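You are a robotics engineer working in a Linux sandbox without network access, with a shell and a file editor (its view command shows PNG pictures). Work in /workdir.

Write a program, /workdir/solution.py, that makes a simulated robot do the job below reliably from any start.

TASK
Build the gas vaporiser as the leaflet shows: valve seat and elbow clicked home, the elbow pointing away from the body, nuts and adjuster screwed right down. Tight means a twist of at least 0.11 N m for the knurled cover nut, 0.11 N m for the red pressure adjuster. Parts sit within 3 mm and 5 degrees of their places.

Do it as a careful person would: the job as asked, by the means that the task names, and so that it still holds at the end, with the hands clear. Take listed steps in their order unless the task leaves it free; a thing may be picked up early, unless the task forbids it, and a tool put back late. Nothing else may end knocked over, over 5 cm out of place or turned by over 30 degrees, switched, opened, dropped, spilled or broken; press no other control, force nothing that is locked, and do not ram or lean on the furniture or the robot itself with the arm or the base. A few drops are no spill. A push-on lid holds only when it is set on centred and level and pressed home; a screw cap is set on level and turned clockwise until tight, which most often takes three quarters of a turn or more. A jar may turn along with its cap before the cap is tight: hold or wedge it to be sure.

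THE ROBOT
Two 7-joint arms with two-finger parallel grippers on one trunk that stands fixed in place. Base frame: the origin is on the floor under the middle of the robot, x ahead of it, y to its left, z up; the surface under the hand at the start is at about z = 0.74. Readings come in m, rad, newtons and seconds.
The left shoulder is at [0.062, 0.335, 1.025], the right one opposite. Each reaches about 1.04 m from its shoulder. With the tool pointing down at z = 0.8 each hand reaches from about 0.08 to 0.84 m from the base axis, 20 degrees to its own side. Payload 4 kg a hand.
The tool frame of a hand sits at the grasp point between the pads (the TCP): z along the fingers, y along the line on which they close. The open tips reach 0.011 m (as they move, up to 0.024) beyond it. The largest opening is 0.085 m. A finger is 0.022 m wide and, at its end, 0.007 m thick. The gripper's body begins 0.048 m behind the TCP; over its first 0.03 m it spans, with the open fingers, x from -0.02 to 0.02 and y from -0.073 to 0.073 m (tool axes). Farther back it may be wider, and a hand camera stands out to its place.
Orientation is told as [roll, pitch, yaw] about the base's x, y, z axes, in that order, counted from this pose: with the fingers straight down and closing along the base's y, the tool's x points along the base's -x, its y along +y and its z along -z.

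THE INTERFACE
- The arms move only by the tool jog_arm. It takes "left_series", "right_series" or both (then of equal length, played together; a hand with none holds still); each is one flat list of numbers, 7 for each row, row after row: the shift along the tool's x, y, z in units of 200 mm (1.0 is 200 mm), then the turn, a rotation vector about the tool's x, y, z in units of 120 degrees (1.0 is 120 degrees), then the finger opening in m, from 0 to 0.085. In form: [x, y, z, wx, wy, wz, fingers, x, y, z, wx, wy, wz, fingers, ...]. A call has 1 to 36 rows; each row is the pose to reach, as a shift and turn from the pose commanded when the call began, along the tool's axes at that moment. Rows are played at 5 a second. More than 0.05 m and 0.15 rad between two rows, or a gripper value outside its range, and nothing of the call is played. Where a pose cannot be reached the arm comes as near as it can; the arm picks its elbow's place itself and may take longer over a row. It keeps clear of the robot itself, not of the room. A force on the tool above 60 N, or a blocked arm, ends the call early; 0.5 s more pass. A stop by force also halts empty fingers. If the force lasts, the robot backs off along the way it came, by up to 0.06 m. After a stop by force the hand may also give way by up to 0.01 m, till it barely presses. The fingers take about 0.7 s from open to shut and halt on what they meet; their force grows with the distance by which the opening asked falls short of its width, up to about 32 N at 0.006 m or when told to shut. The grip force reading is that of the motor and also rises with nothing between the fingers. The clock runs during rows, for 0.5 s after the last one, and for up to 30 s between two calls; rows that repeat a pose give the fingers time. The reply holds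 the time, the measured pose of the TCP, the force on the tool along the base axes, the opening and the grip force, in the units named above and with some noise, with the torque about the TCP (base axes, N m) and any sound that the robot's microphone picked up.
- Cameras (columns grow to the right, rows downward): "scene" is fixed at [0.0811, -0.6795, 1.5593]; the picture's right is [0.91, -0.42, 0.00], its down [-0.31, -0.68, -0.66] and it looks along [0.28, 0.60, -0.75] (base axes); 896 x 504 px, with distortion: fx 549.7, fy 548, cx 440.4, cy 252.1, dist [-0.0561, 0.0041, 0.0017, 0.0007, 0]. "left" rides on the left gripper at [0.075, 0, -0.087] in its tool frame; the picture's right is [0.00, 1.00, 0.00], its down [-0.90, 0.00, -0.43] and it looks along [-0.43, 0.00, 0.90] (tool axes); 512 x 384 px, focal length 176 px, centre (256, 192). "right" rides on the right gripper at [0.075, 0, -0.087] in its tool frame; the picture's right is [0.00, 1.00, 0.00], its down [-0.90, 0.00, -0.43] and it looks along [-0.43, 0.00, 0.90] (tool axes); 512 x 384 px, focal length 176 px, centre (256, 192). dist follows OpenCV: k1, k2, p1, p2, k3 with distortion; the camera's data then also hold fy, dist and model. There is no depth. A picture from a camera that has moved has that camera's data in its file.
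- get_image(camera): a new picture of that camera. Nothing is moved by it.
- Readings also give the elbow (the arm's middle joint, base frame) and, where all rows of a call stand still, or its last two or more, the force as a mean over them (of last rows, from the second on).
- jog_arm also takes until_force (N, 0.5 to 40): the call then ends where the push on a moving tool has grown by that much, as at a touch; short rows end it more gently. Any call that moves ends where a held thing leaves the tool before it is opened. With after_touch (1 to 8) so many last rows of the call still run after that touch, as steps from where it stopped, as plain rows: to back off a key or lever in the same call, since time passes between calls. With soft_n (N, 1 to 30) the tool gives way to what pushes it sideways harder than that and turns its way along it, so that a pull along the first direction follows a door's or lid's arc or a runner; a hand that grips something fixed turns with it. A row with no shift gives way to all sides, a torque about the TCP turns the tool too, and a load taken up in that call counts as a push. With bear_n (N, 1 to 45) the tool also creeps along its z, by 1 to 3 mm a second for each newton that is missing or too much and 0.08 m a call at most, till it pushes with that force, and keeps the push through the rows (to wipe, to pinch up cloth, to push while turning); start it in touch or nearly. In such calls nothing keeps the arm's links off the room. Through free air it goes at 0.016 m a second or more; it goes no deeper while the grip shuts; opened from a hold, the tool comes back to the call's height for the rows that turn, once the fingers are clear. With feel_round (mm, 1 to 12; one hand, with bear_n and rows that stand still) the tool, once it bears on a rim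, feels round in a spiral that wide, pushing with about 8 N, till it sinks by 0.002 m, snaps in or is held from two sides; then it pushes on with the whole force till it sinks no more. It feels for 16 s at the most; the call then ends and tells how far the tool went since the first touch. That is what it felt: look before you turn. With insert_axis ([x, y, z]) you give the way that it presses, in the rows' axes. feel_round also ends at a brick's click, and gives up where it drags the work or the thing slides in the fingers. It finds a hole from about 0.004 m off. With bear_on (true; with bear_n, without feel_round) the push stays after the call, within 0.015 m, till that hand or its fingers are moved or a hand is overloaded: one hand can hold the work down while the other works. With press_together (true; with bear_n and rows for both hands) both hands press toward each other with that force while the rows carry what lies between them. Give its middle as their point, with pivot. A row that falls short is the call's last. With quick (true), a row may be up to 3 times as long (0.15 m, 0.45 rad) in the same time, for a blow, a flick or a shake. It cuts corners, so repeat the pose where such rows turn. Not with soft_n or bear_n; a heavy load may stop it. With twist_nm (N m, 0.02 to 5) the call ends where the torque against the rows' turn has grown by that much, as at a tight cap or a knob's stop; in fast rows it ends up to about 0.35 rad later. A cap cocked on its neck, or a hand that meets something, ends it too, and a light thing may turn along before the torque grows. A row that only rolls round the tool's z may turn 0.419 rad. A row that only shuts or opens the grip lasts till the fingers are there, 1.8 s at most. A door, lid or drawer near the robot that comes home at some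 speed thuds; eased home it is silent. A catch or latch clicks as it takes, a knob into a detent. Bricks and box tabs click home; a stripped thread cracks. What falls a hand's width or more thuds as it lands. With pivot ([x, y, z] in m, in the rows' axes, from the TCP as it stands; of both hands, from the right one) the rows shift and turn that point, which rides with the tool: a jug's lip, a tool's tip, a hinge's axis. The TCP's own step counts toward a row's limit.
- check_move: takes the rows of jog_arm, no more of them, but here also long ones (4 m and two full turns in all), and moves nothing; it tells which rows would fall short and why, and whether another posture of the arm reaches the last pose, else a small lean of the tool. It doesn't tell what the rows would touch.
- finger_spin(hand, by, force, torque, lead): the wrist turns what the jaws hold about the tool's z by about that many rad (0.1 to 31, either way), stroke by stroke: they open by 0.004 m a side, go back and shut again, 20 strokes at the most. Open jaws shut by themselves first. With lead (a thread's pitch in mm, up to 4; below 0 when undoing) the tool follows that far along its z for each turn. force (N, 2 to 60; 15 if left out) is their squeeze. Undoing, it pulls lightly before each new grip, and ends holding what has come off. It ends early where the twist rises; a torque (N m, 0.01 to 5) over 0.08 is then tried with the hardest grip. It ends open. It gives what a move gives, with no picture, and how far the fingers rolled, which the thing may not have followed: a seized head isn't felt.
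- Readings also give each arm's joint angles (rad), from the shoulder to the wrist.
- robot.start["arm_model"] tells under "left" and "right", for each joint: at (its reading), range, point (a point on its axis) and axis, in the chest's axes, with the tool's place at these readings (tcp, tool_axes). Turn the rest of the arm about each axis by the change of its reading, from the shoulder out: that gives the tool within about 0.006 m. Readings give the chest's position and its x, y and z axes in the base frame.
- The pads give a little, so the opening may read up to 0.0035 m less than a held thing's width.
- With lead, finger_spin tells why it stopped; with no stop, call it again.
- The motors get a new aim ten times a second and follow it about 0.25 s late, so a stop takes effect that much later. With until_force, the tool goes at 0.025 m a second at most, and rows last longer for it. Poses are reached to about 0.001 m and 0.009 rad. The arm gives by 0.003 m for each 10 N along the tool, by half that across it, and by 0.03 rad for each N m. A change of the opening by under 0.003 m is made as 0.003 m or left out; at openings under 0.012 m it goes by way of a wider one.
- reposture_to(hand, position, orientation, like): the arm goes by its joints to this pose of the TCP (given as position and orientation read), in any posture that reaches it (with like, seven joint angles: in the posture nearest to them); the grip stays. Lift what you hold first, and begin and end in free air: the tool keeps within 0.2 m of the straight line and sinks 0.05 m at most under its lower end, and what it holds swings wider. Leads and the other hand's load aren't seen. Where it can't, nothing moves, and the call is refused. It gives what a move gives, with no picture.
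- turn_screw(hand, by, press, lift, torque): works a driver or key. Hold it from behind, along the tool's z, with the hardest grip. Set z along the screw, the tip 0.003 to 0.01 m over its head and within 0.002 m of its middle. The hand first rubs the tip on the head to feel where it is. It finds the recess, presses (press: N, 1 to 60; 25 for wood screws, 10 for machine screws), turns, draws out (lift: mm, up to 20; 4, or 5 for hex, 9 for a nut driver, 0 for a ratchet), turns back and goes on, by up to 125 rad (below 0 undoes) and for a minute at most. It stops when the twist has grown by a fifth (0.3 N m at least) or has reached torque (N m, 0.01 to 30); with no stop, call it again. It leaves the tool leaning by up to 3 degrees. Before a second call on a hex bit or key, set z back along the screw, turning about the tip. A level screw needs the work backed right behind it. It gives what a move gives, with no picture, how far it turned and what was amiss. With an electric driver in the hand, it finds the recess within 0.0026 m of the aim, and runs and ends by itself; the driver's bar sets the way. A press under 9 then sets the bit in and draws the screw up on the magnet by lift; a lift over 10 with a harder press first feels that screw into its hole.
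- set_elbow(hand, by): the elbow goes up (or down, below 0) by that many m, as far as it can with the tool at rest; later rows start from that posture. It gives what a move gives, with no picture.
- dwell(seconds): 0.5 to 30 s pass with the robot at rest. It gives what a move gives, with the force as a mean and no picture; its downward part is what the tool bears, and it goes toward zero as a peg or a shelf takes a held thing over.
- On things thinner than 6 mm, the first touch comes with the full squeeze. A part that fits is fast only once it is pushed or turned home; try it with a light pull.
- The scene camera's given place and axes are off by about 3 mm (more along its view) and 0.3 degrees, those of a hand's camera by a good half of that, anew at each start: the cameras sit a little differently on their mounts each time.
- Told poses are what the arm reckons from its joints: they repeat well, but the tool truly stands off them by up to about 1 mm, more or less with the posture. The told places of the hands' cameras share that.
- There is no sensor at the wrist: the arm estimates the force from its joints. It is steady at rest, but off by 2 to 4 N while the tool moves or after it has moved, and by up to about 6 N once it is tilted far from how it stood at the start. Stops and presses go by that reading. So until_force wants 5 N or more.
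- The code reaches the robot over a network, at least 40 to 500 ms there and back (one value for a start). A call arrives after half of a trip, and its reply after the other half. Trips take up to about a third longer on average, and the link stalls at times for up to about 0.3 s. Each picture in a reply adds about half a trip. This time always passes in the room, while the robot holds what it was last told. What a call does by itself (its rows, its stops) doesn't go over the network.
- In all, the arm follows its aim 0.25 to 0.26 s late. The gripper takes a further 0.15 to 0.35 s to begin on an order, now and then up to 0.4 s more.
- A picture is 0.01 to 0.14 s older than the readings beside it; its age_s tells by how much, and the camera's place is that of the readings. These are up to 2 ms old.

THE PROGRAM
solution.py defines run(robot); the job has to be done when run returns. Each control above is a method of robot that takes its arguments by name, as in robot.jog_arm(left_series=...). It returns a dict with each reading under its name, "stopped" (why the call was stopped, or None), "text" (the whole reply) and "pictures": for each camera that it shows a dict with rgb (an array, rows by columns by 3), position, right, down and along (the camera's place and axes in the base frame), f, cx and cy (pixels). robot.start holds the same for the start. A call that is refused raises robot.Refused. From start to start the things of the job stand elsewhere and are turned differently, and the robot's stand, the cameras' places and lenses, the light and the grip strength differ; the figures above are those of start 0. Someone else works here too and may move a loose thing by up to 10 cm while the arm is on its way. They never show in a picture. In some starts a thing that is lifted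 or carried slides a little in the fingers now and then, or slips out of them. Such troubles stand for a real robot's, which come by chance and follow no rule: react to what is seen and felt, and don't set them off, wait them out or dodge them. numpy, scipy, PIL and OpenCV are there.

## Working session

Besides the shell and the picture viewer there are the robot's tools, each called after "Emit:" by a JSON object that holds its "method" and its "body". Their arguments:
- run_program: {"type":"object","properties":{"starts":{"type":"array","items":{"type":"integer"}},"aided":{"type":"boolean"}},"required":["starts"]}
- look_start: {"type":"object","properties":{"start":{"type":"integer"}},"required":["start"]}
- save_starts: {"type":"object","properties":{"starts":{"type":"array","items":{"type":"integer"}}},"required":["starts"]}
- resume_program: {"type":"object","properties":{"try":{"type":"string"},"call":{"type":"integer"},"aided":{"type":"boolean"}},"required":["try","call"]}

Start 0 reads:
time: 0.0
left_position: [0.4532, 0.0766, 1.0922]
left_orientation: [-0.002, 0.002, 0.002]
left_contact_force: [0.0, 0.0, 0.0]
left_ft_torque: [0.0, 0.0, 0.0]
left_width: 0.0853
left_grip_force: 0.0
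left_joint angles: [0.358, 0.398, -0.34, 1.234, 0.129, 1.531, 2.463]
left_elbow: [0.213, 0.279, 1.4141]
right_position: [0.4899, -0.3999, 1.0366]
right_orientation: [0.0, -0.002, 0.001]
right_contact_force: [0.0, 0.0, 0.0]
right_ft_torque: [0.0, 0.0, 0.0]
right_width: 0.0853
right_grip_force: 0.0
right_joint angles: [0.576, 0.471, 1.147, 1.534, -0.433, 1.415, -2.545]
right_elbow: [0.2301, -0.2309, 1.3968]
chest position: [0.0, -0.0001, 1.0247]
chest axes: [[1.0, 0.0004, 0.0], [-0.0004, 1.0, 0.0], [0.0, 0.0, 1.0]]
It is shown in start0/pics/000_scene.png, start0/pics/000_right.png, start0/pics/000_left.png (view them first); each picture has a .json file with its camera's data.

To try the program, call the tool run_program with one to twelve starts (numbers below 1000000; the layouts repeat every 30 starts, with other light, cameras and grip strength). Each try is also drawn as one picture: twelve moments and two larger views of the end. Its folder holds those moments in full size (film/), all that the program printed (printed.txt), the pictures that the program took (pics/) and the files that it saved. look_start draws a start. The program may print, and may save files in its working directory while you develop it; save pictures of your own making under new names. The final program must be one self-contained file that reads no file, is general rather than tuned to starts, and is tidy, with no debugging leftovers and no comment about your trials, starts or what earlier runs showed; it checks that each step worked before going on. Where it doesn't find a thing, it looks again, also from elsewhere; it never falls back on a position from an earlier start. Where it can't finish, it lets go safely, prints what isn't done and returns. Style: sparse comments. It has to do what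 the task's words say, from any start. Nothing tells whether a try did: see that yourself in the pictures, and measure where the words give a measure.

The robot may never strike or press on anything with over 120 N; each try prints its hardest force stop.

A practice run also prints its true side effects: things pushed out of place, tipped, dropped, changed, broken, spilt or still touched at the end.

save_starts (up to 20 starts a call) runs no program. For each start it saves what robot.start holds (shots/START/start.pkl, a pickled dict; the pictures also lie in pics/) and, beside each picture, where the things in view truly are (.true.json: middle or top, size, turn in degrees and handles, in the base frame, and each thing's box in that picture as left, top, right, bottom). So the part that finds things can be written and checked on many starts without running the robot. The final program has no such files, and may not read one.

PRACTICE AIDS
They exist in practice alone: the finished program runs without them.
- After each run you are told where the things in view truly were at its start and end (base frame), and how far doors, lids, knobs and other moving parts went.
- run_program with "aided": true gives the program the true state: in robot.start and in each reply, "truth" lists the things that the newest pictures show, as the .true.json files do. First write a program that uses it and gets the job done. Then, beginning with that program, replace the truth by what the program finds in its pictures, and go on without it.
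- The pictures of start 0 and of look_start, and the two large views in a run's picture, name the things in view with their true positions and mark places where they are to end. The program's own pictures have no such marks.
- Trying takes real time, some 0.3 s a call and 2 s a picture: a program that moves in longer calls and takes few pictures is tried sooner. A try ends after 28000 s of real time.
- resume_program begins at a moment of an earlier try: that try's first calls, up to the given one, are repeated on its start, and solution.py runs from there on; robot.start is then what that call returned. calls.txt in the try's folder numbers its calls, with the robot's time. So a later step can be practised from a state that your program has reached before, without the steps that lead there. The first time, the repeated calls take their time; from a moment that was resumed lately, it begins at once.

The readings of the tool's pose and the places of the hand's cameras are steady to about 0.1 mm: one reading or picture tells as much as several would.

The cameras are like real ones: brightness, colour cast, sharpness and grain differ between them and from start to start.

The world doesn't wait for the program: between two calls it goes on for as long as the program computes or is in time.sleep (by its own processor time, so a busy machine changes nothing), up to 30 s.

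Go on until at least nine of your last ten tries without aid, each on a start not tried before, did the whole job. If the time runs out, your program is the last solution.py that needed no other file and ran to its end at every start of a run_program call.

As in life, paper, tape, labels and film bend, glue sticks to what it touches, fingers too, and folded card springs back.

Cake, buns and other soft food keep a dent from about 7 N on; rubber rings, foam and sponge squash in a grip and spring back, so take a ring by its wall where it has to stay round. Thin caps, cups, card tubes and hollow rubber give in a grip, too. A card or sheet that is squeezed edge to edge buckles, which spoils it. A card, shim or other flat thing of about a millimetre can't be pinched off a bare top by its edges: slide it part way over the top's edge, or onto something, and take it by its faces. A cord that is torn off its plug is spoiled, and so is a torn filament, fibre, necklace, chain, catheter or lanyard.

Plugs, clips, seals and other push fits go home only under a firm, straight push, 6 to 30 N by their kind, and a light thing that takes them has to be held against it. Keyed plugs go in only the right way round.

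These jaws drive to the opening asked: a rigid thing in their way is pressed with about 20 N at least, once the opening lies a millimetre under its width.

```bash
cd /workdir; ls -laR . | head -50; cat start0/pics/*.json; nproc; free -g; python3 -c "import cv2, scipy, numpy; print(cv2.__version__, scipy.__version__, numpy.__version__)"; pip list 2>/dev/null
```

```text
.:
total 16
drwxr-xr-x  4 agent agent 4096 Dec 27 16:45 .
drwxr-xr-x 22 root  root  4096 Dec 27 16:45 ..
drwxr-xr-x  2 agent agent 4096 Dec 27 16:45 pics
drwxr-xr-x  3 agent agent 4096 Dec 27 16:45 start0

./pics:
total 8
drwxr-xr-x 2 agent agent 4096 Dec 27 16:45 .
drwxr-xr-x 4 agent agent 4096 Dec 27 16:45 ..

./start0:
total 12
drwxr-xr-x 3 agent agent 4096 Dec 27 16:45 .
drwxr-xr-x 4 agent agent 4096 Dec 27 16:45 ..
drwxr-xr-x 2 agent agent 4096 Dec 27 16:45 pics

./start0/pics:
total 1272
drwxr-xr-x 2 agent agent   4096 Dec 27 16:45 .
drwxr-xr-x 3 agent agent   4096 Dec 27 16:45 ..
-rw-r--r-- 1 agent agent    195 Jan  1  1970 000_left.json
-rw-r--r-- 1 agent agent 301221 Jan  1  1970 000_left.png
-rw-r--r-- 1 agent agent    196 Jan  1  1970 000_right.json
-rw-r--r-- 1 agent agent 281322 Jan  1  1970 000_right.png
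-rw-r--r-- 1 agent agent    276 Jan  1  1970 000_scene.json
-rw-r--r-- 1 agent agent 693024 Jan  1  1970 000_scene.png
{"position": [0.3782, 0.0772, 1.1803], "right": [-0.0039, 1.0, -0.0007], "down": [0.9032, 0.0038, 0.4292], "along": [0.4292, 0.001, -0.9032], "f": 176.3, "cx": 256.0, "cy": 192.0, "age_s": 0.031}{"position": [0.4144, -0.4002, 1.1232], "right": [-0.0035, 1.0, 0.0002], "down": [0.9022, 0.0031, 0.4313], "along": [0.4313, 0.0018, -0.9022], "f": 176.3, "cx": 256.0, "cy": 192.0, "age_s": 0.023}{"position": [0.0811, -0.6795, 1.5593], "right": [0.9076, -0.4199, 0.0], "down": [-0.3141, -0.679, -0.6635], "along": [0.2786, 0.6022, -0.7482], "f": 549.7, "cx": 440.4, "cy": 252.1, "fy": 548.0, "dist": [-0.0561, 0.0041, 0.0017, 0.0007, 0], "model": "radial", "age_s": 0.023}2
               total        used        free      shared  buff/cache   available
Mem:               3           0           3           0           0           3
Swap:              0           0           0
4.12.0 1.16.1 2.3.5
```

View /workdir/start0/pics/000_scene.png

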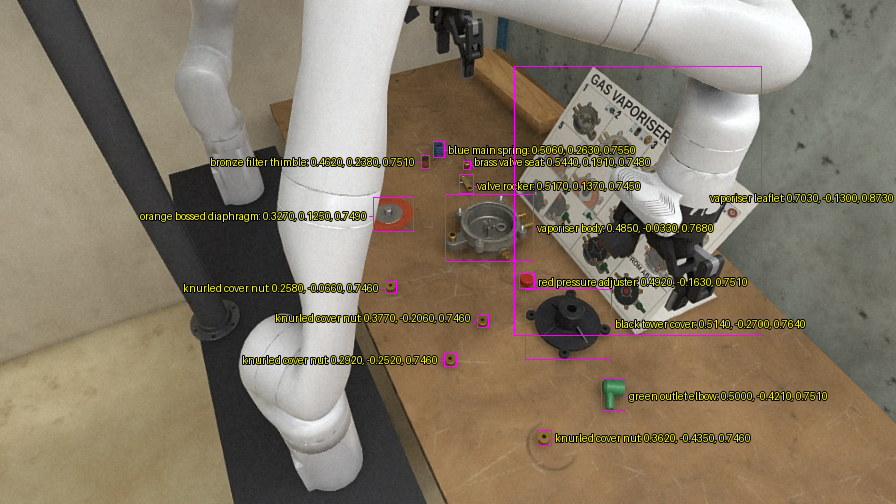

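View /workdir/start0/pics/000_right.png

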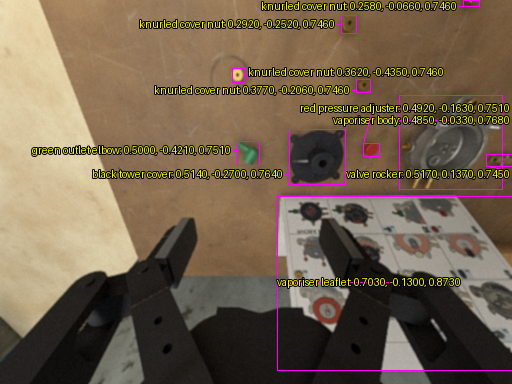

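View /workdir/start0/pics/000_left.png

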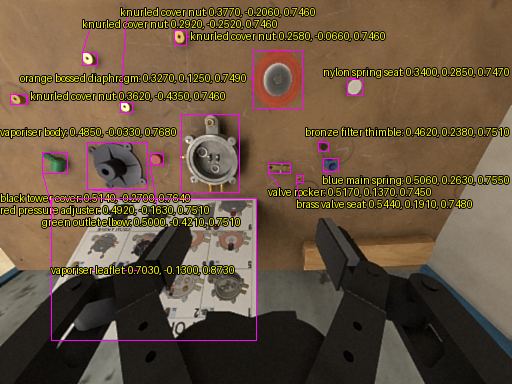

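Emit:
{"method": "save_starts", "body": {"starts": [0,1,2,3,4,5,6,7,8,9,10,11,12,13,14,15,16,17,18,19]}}

```text
shots/0: start.pkl, pics/000_scene.true.json, pics/000_right.true.json, pics/000_left.true.json
shots/1: start.pkl, pics/000_scene.true.json, pics/000_right.true.json, pics/000_left.true.json
shots/2: start.pkl, pics/000_scene.true.json, pics/000_right.true.json, pics/000_left.true.json
shots/3: start.pkl, pics/000_scene.true.json, pics/000_right.true.json, pics/000_left.true.json
shots/4: start.pkl, pics/000_scene.true.json, pics/000_right.true.json, pics/000_left.true.json
shots/5: start.pkl, pics/000_scene.true.json, pics/000_right.true.json, pics/000_left.true.json
shots/6: start.pkl, pics/000_scene.true.json, pics/000_right.true.json, pics/000_left.true.json
shots/7: start.pkl, pics/000_scene.true.json, pics/000_right.true.json, pics/000_left.true.json
shots/8: start.pkl, pics/000_scene.true.json, pics/000_right.true.json, pics/000_left.true.json
shots/9: start.pkl, pics/000_scene.true.json, pics/000_right.true.json, pics/000_left.true.json
shots/10: start.pkl, pics/000_scene.true.json, pics/000_right.true.json, pics/000_left.true.json
shots/11: start.pkl, pics/000_scene.true.json, pics/000_right.true.json, pics/000_left.true.json
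shots/12: start.pkl, pics/000_scene.true.json, pics/000_right.true.json, pics/000_left.true.json
shots/13: start.pkl, pics/000_scene.true.json, pics/000_right.true.json, pics/000_left.true.json
shots/14: start.pkl, pics/000_scene.true.json, pics/000_right.true.json, pics/000_left.true.json
shots/15: start.pkl, pics/000_scene.true.json, pics/000_right.true.json, pics/000_left.true.json
shots/16: start.pkl, pics/000_scene.true.json, pics/000_right.true.json, pics/000_left.true.json
shots/17: start.pkl, pics/000_scene.true.json, pics/000_right.true.json, pics/000_left.true.json
shots/18: start.pkl, pics/000_scene.true.json, pics/000_right.true.json, pics/000_left.true.json
shots/19: start.pkl, pics/000_scene.true.json, pics/000_right.true.json, pics/000_left.true.json
```

Emit:
{"method": "look_start", "body": {"start": 1}}

```text
time: 0.0
left_position: [0.5283, 0.1286, 1.012]
left_orientation: [0.0, -0.002, 0.0]
left_contact_force: [0.0, 0.0, 0.0]
left_ft_torque: [0.0, 0.0, 0.0]
left_width: 0.0851
left_grip_force: 0.1
left_joint angles: [0.017, 0.6, -0.703, 1.279, 0.38, 1.393, 2.443]
left_elbow: [0.2941, 0.3331, 1.3741]
right_position: [0.4273, -0.1702, 1.0811]
right_orientation: [0.0, 0.0, 0.0]
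right_contact_force: [0.0, 0.0, 0.0]
right_ft_torque: [0.0, 0.0, 0.0]
right_width: 0.0851
right_grip_force: 0.1
right_joint angles: [-0.175, 0.302, -0.794, 1.482, 0.215, 1.447, 2.519]
right_elbow: [0.1779, -0.3581, 1.4281]
chest position: [-0.0002, -0.0001, 1.0248]
chest axes: [[1.0, 0.0004, 0.0], [-0.0004, 1.0, 0.0], [0.0, 0.0, 1.0]]
pictures: runs/002_start1/pics/000_scene.png, runs/002_start1/pics/000_right.png, runs/002_start1/pics/000_left.png
```

```bash
cd /workdir; ls -R shots/0 runs pics; python3 -m json.tool shots/0/pics/000_scene.true.json | tr -d ' \n' | sed 's/},/},\n/g'; echo; cat shots/0/pics/000_left.true.json; python3 - <<'E'
import pickle
d=pickle.load(open('shots/0/start.pkl','rb'))
for k,v in d.items():
    if k=='pictures':
        for c,p in v.items(): print(c,{a:(b if a!='rgb' else b.shape) for a,b in p.items()})
    else: print(k,v)
E
```

```text
pics:

runs:
002_start1

runs/002_start1:
pics

runs/002_start1/pics:
000_left.json
000_left.png
000_right.json
000_right.png
000_scene.json
000_scene.png

shots/0:
pics
start.pkl

shots/0/pics:
000_left.json
000_left.png
000_left.true.json
000_right.json
000_right.png
000_right.true.json
000_scene.json
000_scene.png
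000_scene.true.json
{"time_s":0.0,"things":[{"name":"vaporiserbody","centre":[0.485,-0.033,0.768],"size":[0.186,0.139,0.057],"yaw":178.0,"tilt":0,"foot_top_z":[0.74,0.797],"box":[445,194,533,261]},
{"name":"bronzefilterthimble","centre":[0.462,0.238,0.751],"size":[0.016,0.016,0.023],"yaw":-157.0,"tilt":0,"foot_top_z":[0.74,0.763],"box":[421,155,429,168]},
{"name":"valverocker","centre":[0.517,0.137,0.745],"size":[0.055,0.026,0.011],"yaw":85.0,"tilt":0,"foot_top_z":[0.74,0.751],"box":[459,174,473,193]},
{"name":"orangebosseddiaphragm","centre":[0.327,0.125,0.749],"size":[0.104,0.104,0.017],"yaw":-73.0,"tilt":0,"foot_top_z":[0.74,0.757],"box":[373,197,413,231]},
{"name":"bluemainspring","centre":[0.506,0.263,0.755],"size":[0.026,0.026,0.03],"yaw":131.0,"tilt":0,"foot_top_z":[0.74,0.77],"box":[433,141,444,157]},
{"name":"nylonspringseat","centre":[0.34,0.285,0.747],"size":[0.027,0.027,0.014],"yaw":-82.0,"tilt":0,"foot_top_z":[0.74,0.754]},
{"name":"blacktowercover","centre":[0.514,-0.27,0.764],"size":[0.116,0.116,0.049],"yaw":-84.0,"tilt":0,"foot_top_z":[0.74,0.789],"box":[525,289,611,359]},
{"name":"brassvalveseat","centre":[0.544,0.191,0.748],"size":[0.016,0.016,0.016],"yaw":-170.0,"tilt":0,"foot_top_z":[0.74,0.756],"box":[463,161,470,169]},
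{"name":"knurledcovernut","centre":[0.258,-0.066,0.746],"size":[0.02,0.02,0.013],"yaw":60.0,"tilt":0,"foot_top_z":[0.74,0.753],"box":[385,281,396,293]},
{"name":"knurledcovernut","centre":[0.292,-0.252,0.746],"size":[0.02,0.02,0.013],"yaw":112.0,"tilt":0,"foot_top_z":[0.74,0.753],"box":[444,353,456,366]},
{"name":"knurledcovernut","centre":[0.377,-0.206,0.746],"size":[0.02,0.02,0.013],"yaw":-146.0,"tilt":0,"foot_top_z":[0.74,0.753],"box":[477,315,488,327]},
{"name":"knurledcovernut","centre":[0.362,-0.435,0.746],"size":[0.02,0.02,0.013],"yaw":117.0,"tilt":0,"foot_top_z":[0.74,0.753],"box":[537,430,551,445]},
{"name":"redpressureadjuster","centre":[0.492,-0.163,0.751],"size":[0.026,0.026,0.022],"yaw":-43.0,"tilt":0,"foot_top_z":[0.74,0.762],"box":[519,273,534,288]},
{"name":"greenoutletelbow","centre":[0.5,-0.421,0.751],"size":[0.049,0.026,0.032],"yaw":-121.0,"tilt":90,"foot_top_z":[0.734,0.768],"box":[601,378,625,410]},
{"name":"vaporiserleaflet","centre":[0.703,-0.13,0.873],"size":[0.42,0.193,0.265],"yaw":-89.0,"tilt":0,"foot_top_z":[0.74,1.005],"box":[514,66,761,335]}]}
{"time_s": 0.0, "things": [{"name": "vaporiser body", "centre": [0.485, -0.033, 0.768], "size": [0.186, 0.139, 0.057], "yaw": 178.0, "tilt": 0, "foot_top_z": [0.74, 0.797], "box": [181, 114, 239, 192]}, {"name": "bronze filter thimble", "centre": [0.462, 0.238, 0.751], "size": [0.016, 0.016, 0.023], "yaw": -157.0, "tilt": 0, "foot_top_z": [0.74, 0.763], "box": [318, 142, 328, 151]}, {"name": "valve rocker", "centre": [0.517, 0.137, 0.745], "size": [0.055, 0.026, 0.011], "yaw": 85.0, "tilt": 0, "foot_top_z": [0.74, 0.751], "box": [268, 163, 290, 173]}, {"name": "orange bossed diaphragm", "centre": [0.327, 0.125, 0.749], "size": [0.104, 0.104, 0.017], "yaw": -73.0, "tilt": 0, "foot_top_z": [0.74, 0.757],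 "box": [253, 50, 302, 108]}, {"name": "blue main spring", "centre": [0.506, 0.263, 0.755], "size": [0.026, 0.026, 0.03], "yaw": 131.0, "tilt": 0, "foot_top_z": [0.74, 0.77], "box": [323, 158, 338, 171]}, {"name": "nylon spring seat", "centre": [0.34, 0.285, 0.747], "size": [0.027, 0.027, 0.014], "yaw": -82.0, "tilt": 0, "foot_top_z": [0.74, 0.754], "box": [347, 79, 362, 95]}, {"name": "black tower cover", "centre": [0.514, -0.27, 0.764], "size": [0.116, 0.116, 0.049], "yaw": -84.0, "tilt": 0, "foot_top_z": [0.74, 0.789], "box": [87, 142, 147, 189]}, {"name": "brass valve seat", "centre": [0.544, 0.191, 0.748], "size": [0.016, 0.016, 0.016], "yaw": -170.0, "tilt": 0, "foot_top_z": [0.74, 0.756], "box": [296, 175, 303, 182]}, {"name": "knurled cover nut", "centre": [0.258, -0.066, 0.746], "size": [0.02, 0.02, 0.013], "yaw": 60.0, "tilt": 0, "foot_top_z": [0.74, 0.753], "box": [174, 30, 186, 45]}, {"name": "knurled cover nut", "centre": [0.292, -0.252, 0.746], "size": [0.02, 0.02, 0.013], "yaw": 112.0, "tilt": 0, "foot_top_z": [0.74, 0.753], "box": [82, 52, 97, 65]}, {"name": "knurled cover nut", "centre": [0.377, -0.206, 0.746], "size": [0.02, 0.02, 0.013], "yaw": -146.0, "tilt": 0, "foot_top_z": [0.74, 0.753], "box": [120, 102, 132, 112]}, {"name": "knurled cover nut", "centre": [0.362, -0.435, 0.746], "size": [0.02, 0.02, 0.013], "yaw": 117.0, "tilt": 0, "foot_top_z": [0.74, 0.753], "box": [10, 94, 26, 104]}, {"name": "red pressure adjuster", "centre": [0.492, -0.163, 0.751], "size": [0.026, 0.026, 0.022], "yaw": -43.0, "tilt": 0, "foot_top_z": [0.74, 0.762], "box": [150, 153, 163, 165]}, {"name": "green outlet elbow", "centre": [0.5, -0.421, 0.751], "size": [0.049, 0.026, 0.032], "yaw": -121.0, "tilt": 90, "foot_top_z": [0.734, 0.768], "box": [42, 152, 67, 173]}, {"name":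 "vaporiser leaflet", "centre": [0.703, -0.13, 0.873], "size": [0.42, 0.193, 0.265], "yaw": -89.0, "tilt": 0, "foot_top_z": [0.74, 1.005], "box": [51, 198, 256, 340]}]}stopped None
text time: 0.0
left_position: [0.4532, 0.0766, 1.0922]
left_orientation: [-0.002, 0.002, 0.002]
left_contact_force: [0.0, 0.0, 0.0]
left_ft_torque: [0.0, 0.0, 0.0]
left_width: 0.0853
left_grip_force: 0.0
left_joint angles: [0.358, 0.398, -0.34, 1.234, 0.129, 1.531, 2.463]
left_elbow: [0.213, 0.279, 1.4141]
right_position: [0.4899, -0.3999, 1.0366]
right_orientation: [0.0, -0.002, 0.001]
right_contact_force: [0.0, 0.0, 0.0]
right_ft_torque: [0.0, 0.0, 0.0]
right_width: 0.0853
right_grip_force: 0.0
right_joint angles: [0.576, 0.471, 1.147, 1.534, -0.433, 1.415, -2.545]
right_elbow: [0.2301, -0.2309, 1.3968]
chest position: [0.0, -0.0001, 1.0247]
chest axes: [[1.0, 0.0004, 0.0], [-0.0004, 1.0, 0.0], [0.0, 0.0, 1.0]]
time 0.0
left_position [0.4532, 0.0766, 1.0922]
left_orientation [-0.002, 0.002, 0.002]
left_contact_force [0.0, 0.0, 0.0]
left_ft_torque [0.0, 0.0, 0.0]
left_width 0.0853
left_grip_force 0.0
left_joint angles [0.358, 0.398, -0.34, 1.234, 0.129, 1.531, 2.463]
left_elbow [0.213, 0.279, 1.4141]
right_position [0.4899, -0.3999, 1.0366]
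right_orientation [0.0, -0.002, 0.001]
right_contact_force [0.0, 0.0, 0.0]
right_ft_torque [0.0, 0.0, 0.0]
right_width 0.0853
right_grip_force 0.0
right_joint angles [0.576, 0.471, 1.147, 1.534, -0.433, 1.415, -2.545]
right_elbow [0.2301, -0.2309, 1.3968]
chest position [0.0, -0.0001, 1.0247]
chest axes [[1.0, 0.0004, 0.0], [-0.0004, 1.0, 0.0], [0.0, 0.0, 1.0]]
scene {'position': array([ 0.0811, -0.6795,  1.5593]), 'right': array([ 0.9076, -0.4199,  0.    ]), 'down': array([-0.3141, -0.679 , -0.6635]), 'along': array([ 0.2786,  0.6022, -0.7482]), 'f': 549.7, 'cx': 440.4, 'cy': 252.1, 'fy': 548.0, 'dist': array([-0.0561,  0.0041,  0.0017,  0.0007,  0.    ]), 'model': 'radial', 'age_s': 0.023, 'rgb': (504, 896, 3)}
right {'position': array([ 0.4144, -0.4002,  1.1232]), 'right': array([-3.5e-03,  1.0e+00,  2.0e-04]), 'down': array([0.9022, 0.0031, 0.4313]), 'along': array([ 0.4313,  0.0018, -0.9022]), 'f': 176.3, 'cx': 256.0, 'cy': 192.0, 'age_s': 0.023, 'rgb': (384, 512, 3)}
left {'position': array([0.3782, 0.0772, 1.1803]), 'right': array([-3.9e-03,  1.0e+00, -7.0e-04]), 'down': array([0.9032, 0.0038, 0.4292]), 'along': array([ 0.4292,  0.001 , -0.9032]), 'f': 176.3, 'cx': 256.0, 'cy': 192.0, 'age_s': 0.031, 'rgb': (384, 512, 3)}
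arm_model {'left': {'at': [0.35692, 0.39794, -0.34086, 1.2343, 0.12846, 1.531, 2.46231], 'range': [[-3.05433, 3.05433], [-2.19911, 2.19911], [-3.05433, 3.05433], [0.03491, 2.53073], [-3.05433, 3.05433], [-2.04204, 2.04204], [-3.05433, 3.05433]], 'point': [[0.06, 0.33, -0.1284], [0.0619, 0.335, 0.0], [0.1405, 0.3125, 0.1939], [0.2129, 0.2791, 0.3887], [0.3711, 0.1435, 0.3812], [0.4534, 0.0769, 0.3769], [0.4531, 0.0767, 0.2094]], 'axis': [[0.0, 0.0, -1.0], [0.3494, 0.937, 0.0], [0.363, -0.1354, 0.9219], [0.6181, 0.7754, -0.1295], [0.778, -0.6269, -0.0402], [0.6274, 0.7787, -0.0015], [-0.0013, -0.0009, -1.0]], 'slides': [False, False, False, False, False, False, False], 'tcp': [0.4529, 0.0765, 0.0674], 'tool_axes': [[-1.0, -0.0011, 0.0013], [-0.0011, 1.0, -0.0009], [-0.0013, -0.0009, -1.0]]}, 'right': {'at': [0.57578, 0.47106, 1.14633, 1.53327, -0.43249, 1.41616, -2.54399], 'range': [[-3.05433, 3.05433], [-2.19911, 2.19911], [-3.05433, 3.05433], [0.03491, 2.53073], [-3.05433, 3.05433], [-2.04204, 2.04204], [-3.05433, 3.05433]], 'point': [[0.06, -0.33, -0.1284], [0.0629, -0.3345, 0.0], [0.1465, -0.2879, 0.1875], [0.2295, -0.2309, 0.3723], [0.4028, -0.3415, 0.3377], [0.4895, -0.4001, 0.3214], [0.4898, -0.4, 0.154]], 'axis': [[0.0, 0.0, 1.0], [-0.5445, 0.8388, 0.0], [-0.3807, -0.2471, -0.8911], [0.4569, 0.7875, -0.4136], [-0.8176, 0.5549, 0.1534], [0.5617, 0.8274, 0.0006], [-0.0009, -0.0001, 1.0]], 'slides': [False, False, False, False, False, False, False], 'tcp': [0.4899, -0.4, 0.0119], 'tool_axes': [[-1.0, -0.0011, -0.0009], [-0.0011, 1.0, 0.0001], [0.0009, 0.0001, -1.0]]}}
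```

View /workdir/runs/002_start1/pics/000_scene.png

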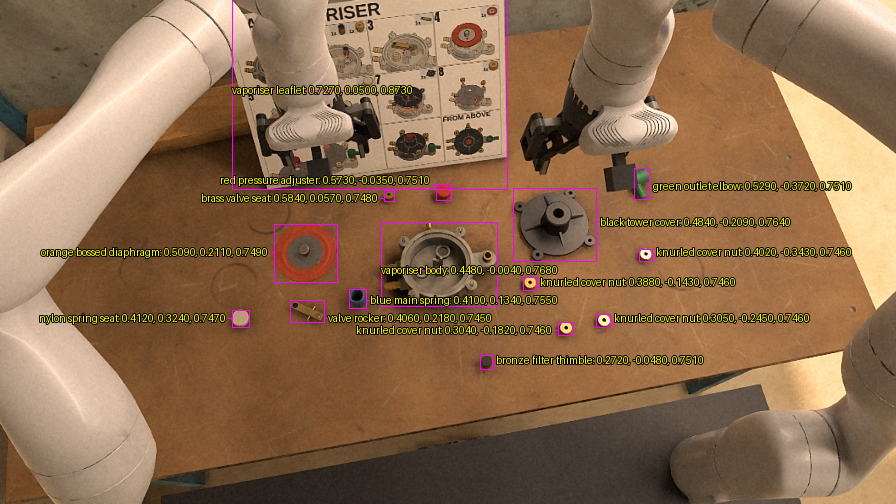

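```bash
cd /workdir; mkdir -p v; python3 - <<'E'
import pickle, cv2, numpy as np, json
for g in range(3):
    ims=[]
    for s in range(g*6,g*6+6):
        d=pickle.load(open(f'shots/{s}/start.pkl','rb'))
        im=d['pictures']['scene']['rgb'][:,:,::-1].copy()
        cv2.putText(im,str(s),(10,40),0,1.2,(0,0,255),2)
        ims.append(im)
    cv2.imwrite(f'v/m{g}.png',np.vstack([np.hstack(ims[i:i+2]) for i in (0,2,4)]))
for s in range(20):
    d=pickle.load(open(f'shots/{s}/start.pkl','rb'))
    print(s,d['pictures']['scene']['position'],d['pictures']['scene']['f'],d['pictures']['left']['f'],d['left_position'],d['right_position'],d['chest position'])
    T={}
    for c in ('scene','left','right'):
        for t in json.load(open(f'shots/{s}/pics/000_{c}.true.json'))['things']:
            T[(t['name'],tuple(t['centre']))]=t
    for t in sorted(T.values(),key=lambda t:t['name']):
        if s<4 or t['name'] in('vaporiser body','vaporiser leaflet','green outlet elbow'): print('   ',t['name'],t['centre'],t['size'],t['yaw'],t['tilt'],t['foot_top_z'])
E
```

```text
0 [ 0.0811 -0.6795  1.5593] 549.7 176.3 [0.4532, 0.0766, 1.0922] [0.4899, -0.3999, 1.0366] [0.0, -0.0001, 1.0247]
    black tower cover [0.514, -0.27, 0.764] [0.116, 0.116, 0.049] -84.0 0 [0.74, 0.789]
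    blue main spring [0.506, 0.263, 0.755] [0.026, 0.026, 0.03] 131.0 0 [0.74, 0.77]
    brass valve seat [0.544, 0.191, 0.748] [0.016, 0.016, 0.016] -170.0 0 [0.74, 0.756]
    bronze filter thimble [0.462, 0.238, 0.751] [0.016, 0.016, 0.023] -157.0 0 [0.74, 0.763]
    green outlet elbow [0.5, -0.421, 0.751] [0.049, 0.026, 0.032] -121.0 90 [0.734, 0.768]
    knurled cover nut [0.258, -0.066, 0.746] [0.02, 0.02, 0.013] 60.0 0 [0.74, 0.753]
    knurled cover nut [0.292, -0.252, 0.746] [0.02, 0.02, 0.013] 112.0 0 [0.74, 0.753]
    knurled cover nut [0.377, -0.206, 0.746] [0.02, 0.02, 0.013] -146.0 0 [0.74, 0.753]
    knurled cover nut [0.362, -0.435, 0.746] [0.02, 0.02, 0.013] 117.0 0 [0.74, 0.753]
    nylon spring seat [0.34, 0.285, 0.747] [0.027, 0.027, 0.014] -82.0 0 [0.74, 0.754]
    orange bossed diaphragm [0.327, 0.125, 0.749] [0.104, 0.104, 0.017] -73.0 0 [0.74, 0.757]
    red pressure adjuster [0.492, -0.163, 0.751] [0.026, 0.026, 0.022] -43.0 0 [0.74, 0.762]
    valve rocker [0.517, 0.137, 0.745] [0.055, 0.026, 0.011] 85.0 0 [0.74, 0.751]
    vaporiser body [0.485, -0.033, 0.768] [0.186, 0.139, 0.057] 178.0 0 [0.74, 0.797]
    vaporiser leaflet [0.703, -0.13, 0.873] [0.42, 0.193, 0.265] -89.0 0 [0.74, 1.005]
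1 [0.078  0.0571 1.7525] 653.5 176.3 [0.5283, 0.1286, 1.012] [0.4273, -0.1702, 1.0811] [-0.0002, -0.0001, 1.0248]
    black tower cover [0.484, -0.209, 0.764] [0.116, 0.116, 0.049] -84.0 0 [0.74, 0.789]
    blue main spring [0.41, 0.134, 0.755] [0.026, 0.026, 0.03] -27.0 0 [0.74, 0.77]
    brass valve seat [0.584, 0.057, 0.748] [0.016, 0.016, 0.016] 25.0 0 [0.74, 0.756]
    bronze filter thimble [0.272, -0.048, 0.751] [0.016, 0.016, 0.023] 56.0 0 [0.74, 0.763]
    green outlet elbow [0.529, -0.372, 0.751] [0.049, 0.026, 0.032] -166.0 90 [0.734, 0.768]
    knurled cover nut [0.304, -0.182, 0.746] [0.02, 0.02, 0.013] -67.0 0 [0.74, 0.753]
    knurled cover nut [0.388, -0.143, 0.746] [0.02, 0.02, 0.013] -122.0 0 [0.74, 0.753]
    knurled cover nut [0.305, -0.245, 0.746] [0.02, 0.02, 0.013] -7.0 0 [0.74, 0.753]
    knurled cover nut [0.402, -0.343, 0.746] [0.02, 0.02, 0.013] 136.0 0 [0.74, 0.753]
    nylon spring seat [0.412, 0.324, 0.747] [0.027, 0.027, 0.014] -174.0 0 [0.74, 0.754]
    orange bossed diaphragm [0.509, 0.211, 0.749] [0.104, 0.104, 0.017] 81.0 0 [0.74, 0.757]
    red pressure adjuster [0.573, -0.035, 0.751] [0.026, 0.026, 0.022] 34.0 0 [0.74, 0.762]
    valve rocker [0.406, 0.218, 0.745] [0.055, 0.026, 0.011] -125.0 0 [0.74, 0.751]
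    vaporiser body [0.448, -0.004, 0.768] [0.186, 0.139, 0.057] -90.0 0 [0.74, 0.797]
    vaporiser leaflet [0.727, 0.05, 0.873] [0.42, 0.193, 0.265] -92.0 0 [0.74, 1.005]
2 [ 0.141  -0.8615  1.2416] 653.5 176.3 [0.4324, 0.158, 1.0555] [0.496, -0.2227, 1.0324] [-0.0001, -0.0001, 1.0247]
    black tower cover [0.65, -0.292, 0.764] [0.116, 0.116, 0.049] 29.0 0 [0.74, 0.789]
    blue main spring [0.497, 0.241, 0.755] [0.026, 0.026, 0.03] -96.0 0 [0.74, 0.77]
    brass valve seat [0.586, 0.093, 0.748] [0.016, 0.016, 0.016] -51.0 0 [0.74, 0.756]
    bronze filter thimble [0.515, 0.174, 0.751] [0.016, 0.016, 0.023] -149.0 0 [0.74, 0.763]
    green outlet elbow [0.45, -0.306, 0.751] [0.049, 0.026, 0.032] 155.0 90 [0.734, 0.768]
    knurled cover nut [0.391, -0.078, 0.746] [0.02, 0.02, 0.013] 85.0 0 [0.74, 0.753]
    knurled cover nut [0.333, -0.104, 0.746] [0.02, 0.02, 0.013] 94.0 0 [0.74, 0.753]
    knurled cover nut [0.49, -0.152, 0.746] [0.02, 0.02, 0.013] 113.0 0 [0.74, 0.753]
    knurled cover nut [0.405, -0.246, 0.746] [0.02, 0.02, 0.013] 79.0 0 [0.74, 0.753]
    nylon spring seat [0.483, 0.341, 0.747] [0.027, 0.027, 0.014] 161.0 0 [0.74, 0.754]
    orange bossed diaphragm [0.348, 0.19, 0.749] [0.104, 0.104, 0.017] 98.0 0 [0.74, 0.757]
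    red pressure adjuster [0.59, -0.05, 0.751] [0.026, 0.026, 0.022] 90.0 0 [0.74, 0.762]
    valve rocker [0.49, 0.414, 0.745] [0.055, 0.026, 0.011] 108.0 0 [0.74, 0.751]
    vaporiser body [0.488, 0.021, 0.768] [0.186, 0.139, 0.057] -90.0 0 [0.74, 0.797]
    vaporiser leaflet [0.721, 0.032, 0.873] [0.42, 0.193, 0.265] -88.0 0 [0.74, 1.005]
3 [ 0.354  -0.7049  1.4603] 599.0 176.3 [0.5067, 0.1961, 1.0487] [0.4862, -0.2424, 1.0457] [-0.0001, 0.0001, 1.0249]
    black tower cover [0.565, -0.167, 0.764] [0.116, 0.116, 0.049] 140.0 0 [0.74, 0.789]
    blue main spring [0.44, 0.311, 0.755] [0.026, 0.026, 0.03] -2.0 0 [0.74, 0.77]
    brass valve seat [0.547, 0.228, 0.748] [0.016, 0.016, 0.016] 89.0 0 [0.74, 0.756]
    bronze filter thimble [0.609, 0.237, 0.751] [0.016, 0.016, 0.023] 152.0 0 [0.74, 0.763]
    green outlet elbow [0.468, -0.296, 0.751] [0.049, 0.026, 0.032] -59.0 90 [0.734, 0.768]
    knurled cover nut [0.447, -0.095, 0.746] [0.02, 0.02, 0.013] 35.0 0 [0.74, 0.753]
    knurled cover nut [0.348, -0.141, 0.746] [0.02, 0.02, 0.013] -16.0 0 [0.74, 0.753]
    knurled cover nut [0.291, -0.178, 0.746] [0.02, 0.02, 0.013] 130.0 0 [0.74, 0.753]
    knurled cover nut [0.333, -0.266, 0.746] [0.02, 0.02, 0.013] -84.0 0 [0.74, 0.753]
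    nylon spring seat [0.355, 0.239, 0.747] [0.027, 0.027, 0.014] -144.0 0 [0.74, 0.754]
    orange bossed diaphragm [0.342, 0.06, 0.749] [0.104, 0.104, 0.017] -178.0 0 [0.74, 0.757]
    red pressure adjuster [0.626, -0.007, 0.751] [0.026, 0.026, 0.022] -5.0 0 [0.74, 0.762]
    valve rocker [0.659, 0.358, 0.745] [0.055, 0.026, 0.011] 72.0 0 [0.74, 0.751]
    vaporiser body [0.514, 0.04, 0.768] [0.186, 0.139, 0.057] -92.0 0 [0.74, 0.797]
    vaporiser leaflet [0.802, 0.062, 0.873] [0.42, 0.193, 0.265] -84.0 0 [0.74, 1.005]
4 [ 0.1798 -0.6875  1.4667] 653.5 176.3 [0.4411, 0.1302, 1.0859] [0.4255, -0.1738, 1.0771] [-0.0, 0.0, 1.0248]
    green outlet elbow [0.62, -0.307, 0.751] [0.049, 0.026, 0.032] -66.0 90 [0.734, 0.768]
    vaporiser body [0.519, 0.017, 0.768] [0.186, 0.139, 0.057] -80.0 0 [0.74, 0.797]
5 [-0.1454 -0.3784  1.5566] 623.3 176.3 [0.5054, 0.1994, 1.0436] [0.4055, -0.2171, 1.092] [-0.0002, 0.0001, 1.0247]
    green outlet elbow [0.418, -0.257, 0.751] [0.049, 0.026, 0.032] 90.0 90 [0.734, 0.768]
    vaporiser body [0.422, -0.019, 0.768] [0.186, 0.139, 0.057] -84.0 0 [0.74, 0.797]
    vaporiser leaflet [0.74, -0.047, 0.873] [0.42, 0.193, 0.265] -96.0 0 [0.74, 1.005]
6 [ 0.1174 -0.022   1.832 ] 595.9 176.3 [0.4849, 0.2448, 1.0323] [0.4364, -0.1445, 1.0836] [0.0002, -0.0, 1.0248]
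    green outlet elbow [0.599, -0.304, 0.751] [0.049, 0.026, 0.032] 144.0 90 [0.734, 0.768]
    vaporiser body [0.557, 0.157, 0.768] [0.186, 0.139, 0.057] -84.0 0 [0.74, 0.797]
    vaporiser leaflet [0.791, 0.153, 0.873] [0.42, 0.193, 0.265] -97.0 0 [0.74, 1.005]
7 [-0.0947 -0.3185  1.6711] 653.5 176.3 [0.4847, 0.2461, 0.9927] [0.5031, -0.205, 1.0583] [0.0001, -0.0, 1.025]
    green outlet elbow [0.468, -0.327, 0.751] [0.049, 0.026, 0.032] 4.0 90 [0.734, 0.768]
    vaporiser body [0.473, 0.101, 0.768] [0.186, 0.139, 0.057] -91.0 0 [0.74, 0.797]
    vaporiser leaflet [0.737, -0.003, 0.873] [0.42, 0.193, 0.265] -90.0 0 [0.74, 1.005]
8 [0.0287 0.6797 1.3608] 653.5 176.3 [0.4379, 0.1408, 1.0582] [0.5161, -0.3008, 1.0313] [-0.0003, 0.0001, 1.0248]
    green outlet elbow [0.606, -0.372, 0.751] [0.049, 0.026, 0.032] 0.0 90 [0.734, 0.768]
    vaporiser body [0.567, -0.004, 0.768] [0.186, 0.139, 0.057] -90.0 0 [0.74, 0.797]
9 [0.1466 0.7258 1.4851] 523.4 176.3 [0.4912, 0.2309, 1.0561] [0.4428, -0.1221, 1.0501] [0.0, 0.0, 1.025]
    green outlet elbow [0.478, -0.291, 0.756] [0.049, 0.026, 0.032] -40.0 0 [0.74, 0.772]
    vaporiser body [0.467, 0.096, 0.768] [0.186, 0.139, 0.057] -90.0 0 [0.74, 0.797]
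    vaporiser leaflet [0.72, 0.129, 0.873] [0.42, 0.193, 0.265] -89.0 0 [0.74, 1.005]
10 [ 0.2311 -0.7426  1.3946] 653.5 176.3 [0.5424, 0.3149, 0.9891] [0.4226, -0.1824, 1.0857] [0.0, 0.0001, 1.0245]
    green outlet elbow [0.563, -0.282, 0.751] [0.049, 0.026, 0.032] -71.0 90 [0.734, 0.768]
    vaporiser body [0.567, 0.096, 0.768] [0.186, 0.139, 0.057] -90.0 0 [0.74, 0.797]
    vaporiser leaflet [0.834, 0.132, 0.873] [0.42, 0.193, 0.265] -86.0 0 [0.74, 1.005]
11 [-0.0778 -0.7669  1.1991] 653.5 176.3 [0.452, 0.0845, 1.0785] [0.4535, -0.3008, 1.0886] [0.0, 0.0001, 1.025]
    green outlet elbow [0.451, -0.385, 0.751] [0.049, 0.026, 0.032] -7.0 90 [0.734, 0.768]
    vaporiser body [0.562, -0.03, 0.768] [0.186, 0.139, 0.057] -59.0 0 [0.74, 0.797]
12 [ 0.2531 -0.7822  1.3341] 574.3 176.3 [0.453, 0.0807, 1.032] [0.4643, -0.2822, 1.0617] [-0.0001, 0.0002, 1.0248]
    green outlet elbow [0.428, -0.28, 0.751] [0.049, 0.026, 0.032] 78.0 90 [0.734, 0.768]
    vaporiser body [0.485, -0.053, 0.768] [0.186, 0.139, 0.057] -85.0 0 [0.74, 0.797]
    vaporiser leaflet [0.796, -0.05, 0.873] [0.42, 0.193, 0.265] -90.0 0 [0.74, 1.005]
13 [0.0355 0.0758 1.7791] 609.0 176.3 [0.4818, 0.2506, 1.0184] [0.5284, -0.1265, 1.0182] [-0.0, 0.0001, 1.0249]
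    green outlet elbow [0.591, -0.316, 0.751] [0.049, 0.026, 0.032] 125.0 90 [0.734, 0.768]
    vaporiser body [0.493, 0.05, 0.768] [0.186, 0.139, 0.057] -89.0 0 [0.74, 0.797]
    vaporiser leaflet [0.792, 0.026, 0.873] [0.42, 0.193, 0.265] -95.0 0 [0.74, 1.005]
14 [ 0.2157 -0.0164  1.8004] 565.3 176.3 [0.5075, 0.1958, 1.0085] [0.4601, -0.289, 1.0577] [-0.0001, -0.0002, 1.0249]
    green outlet elbow [0.478, -0.418, 0.751] [0.049, 0.026, 0.032] -11.0 90 [0.734, 0.768]
    vaporiser body [0.455, 0.05, 0.768] [0.186, 0.139, 0.057] -96.0 0 [0.74, 0.797]
    vaporiser leaflet [0.754, -0.068, 0.873] [0.42, 0.193, 0.265] -96.0 0 [0.74, 1.005]
15 [0.3235 0.0759 1.8733] 600.8 176.3 [0.4415, 0.1304, 1.0475] [0.4621, -0.286, 1.0963] [-0.0001, -0.0, 1.0246]
    green outlet elbow [0.673, -0.499, 0.751] [0.049, 0.026, 0.032] 168.0 90 [0.734, 0.768]
    vaporiser body [0.517, -0.119, 0.768] [0.186, 0.139, 0.057] -86.0 0 [0.74, 0.797]
16 [0.1823 0.0248 1.7978] 653.5 176.3 [0.4211, 0.185, 1.0885] [0.4414, -0.1287, 1.0881] [-0.0, -0.0001, 1.0248]
    green outlet elbow [0.454, -0.378, 0.751] [0.049, 0.026, 0.032] -127.0 90 [0.734, 0.768]
    vaporiser body [0.457, 0.062, 0.768] [0.186, 0.139, 0.057] -94.0 0 [0.74, 0.797]
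    vaporiser leaflet [0.721, 0.047, 0.873] [0.42, 0.193, 0.265] -93.0 0 [0.74, 1.005]
17 [ 0.1216 -1.0567  1.5352] 653.5 176.3 [0.4444, 0.1192, 1.0798] [0.5433, -0.3135, 0.9931] [-0.0, -0.0001, 1.0249]
    green outlet elbow [0.469, -0.398, 0.751] [0.049, 0.026, 0.032] -81.0 90 [0.734, 0.768]
    vaporiser body [0.486, 0.024, 0.768] [0.186, 0.139, 0.057] 7.0 0 [0.74, 0.797]
    vaporiser leaflet [0.782, -0.019, 0.873] [0.42, 0.193, 0.265] -89.0 0 [0.74, 1.005]
18 [ 0.0125 -0.377   1.6715] 653.5 176.3 [0.4583, 0.2906, 1.0914] [0.5298, -0.1211, 0.9998] [0.0, -0.0001, 1.0248]
    green outlet elbow [0.604, -0.324, 0.751] [0.049, 0.026, 0.032] -2.0 90 [0.734, 0.768]
    vaporiser body [0.517, 0.096, 0.768] [0.186, 0.139, 0.057] -90.0 0 [0.74, 0.797]
    vaporiser leaflet [0.81, 0.131, 0.873] [0.42, 0.193, 0.265] -93.0 0 [0.74, 1.005]
19 [0.3414 0.6232 1.6101] 531.0 176.3 [0.4359, 0.1469, 1.07] [0.4812, -0.2527, 1.056] [-0.0001, 0.0, 1.0247]
    green outlet elbow [0.621, -0.34, 0.751] [0.049, 0.026, 0.032] -36.0 90 [0.734, 0.768]
    vaporiser body [0.529, 0.054, 0.768] [0.186, 0.139, 0.057] 86.0 0 [0.74, 0.797]
```

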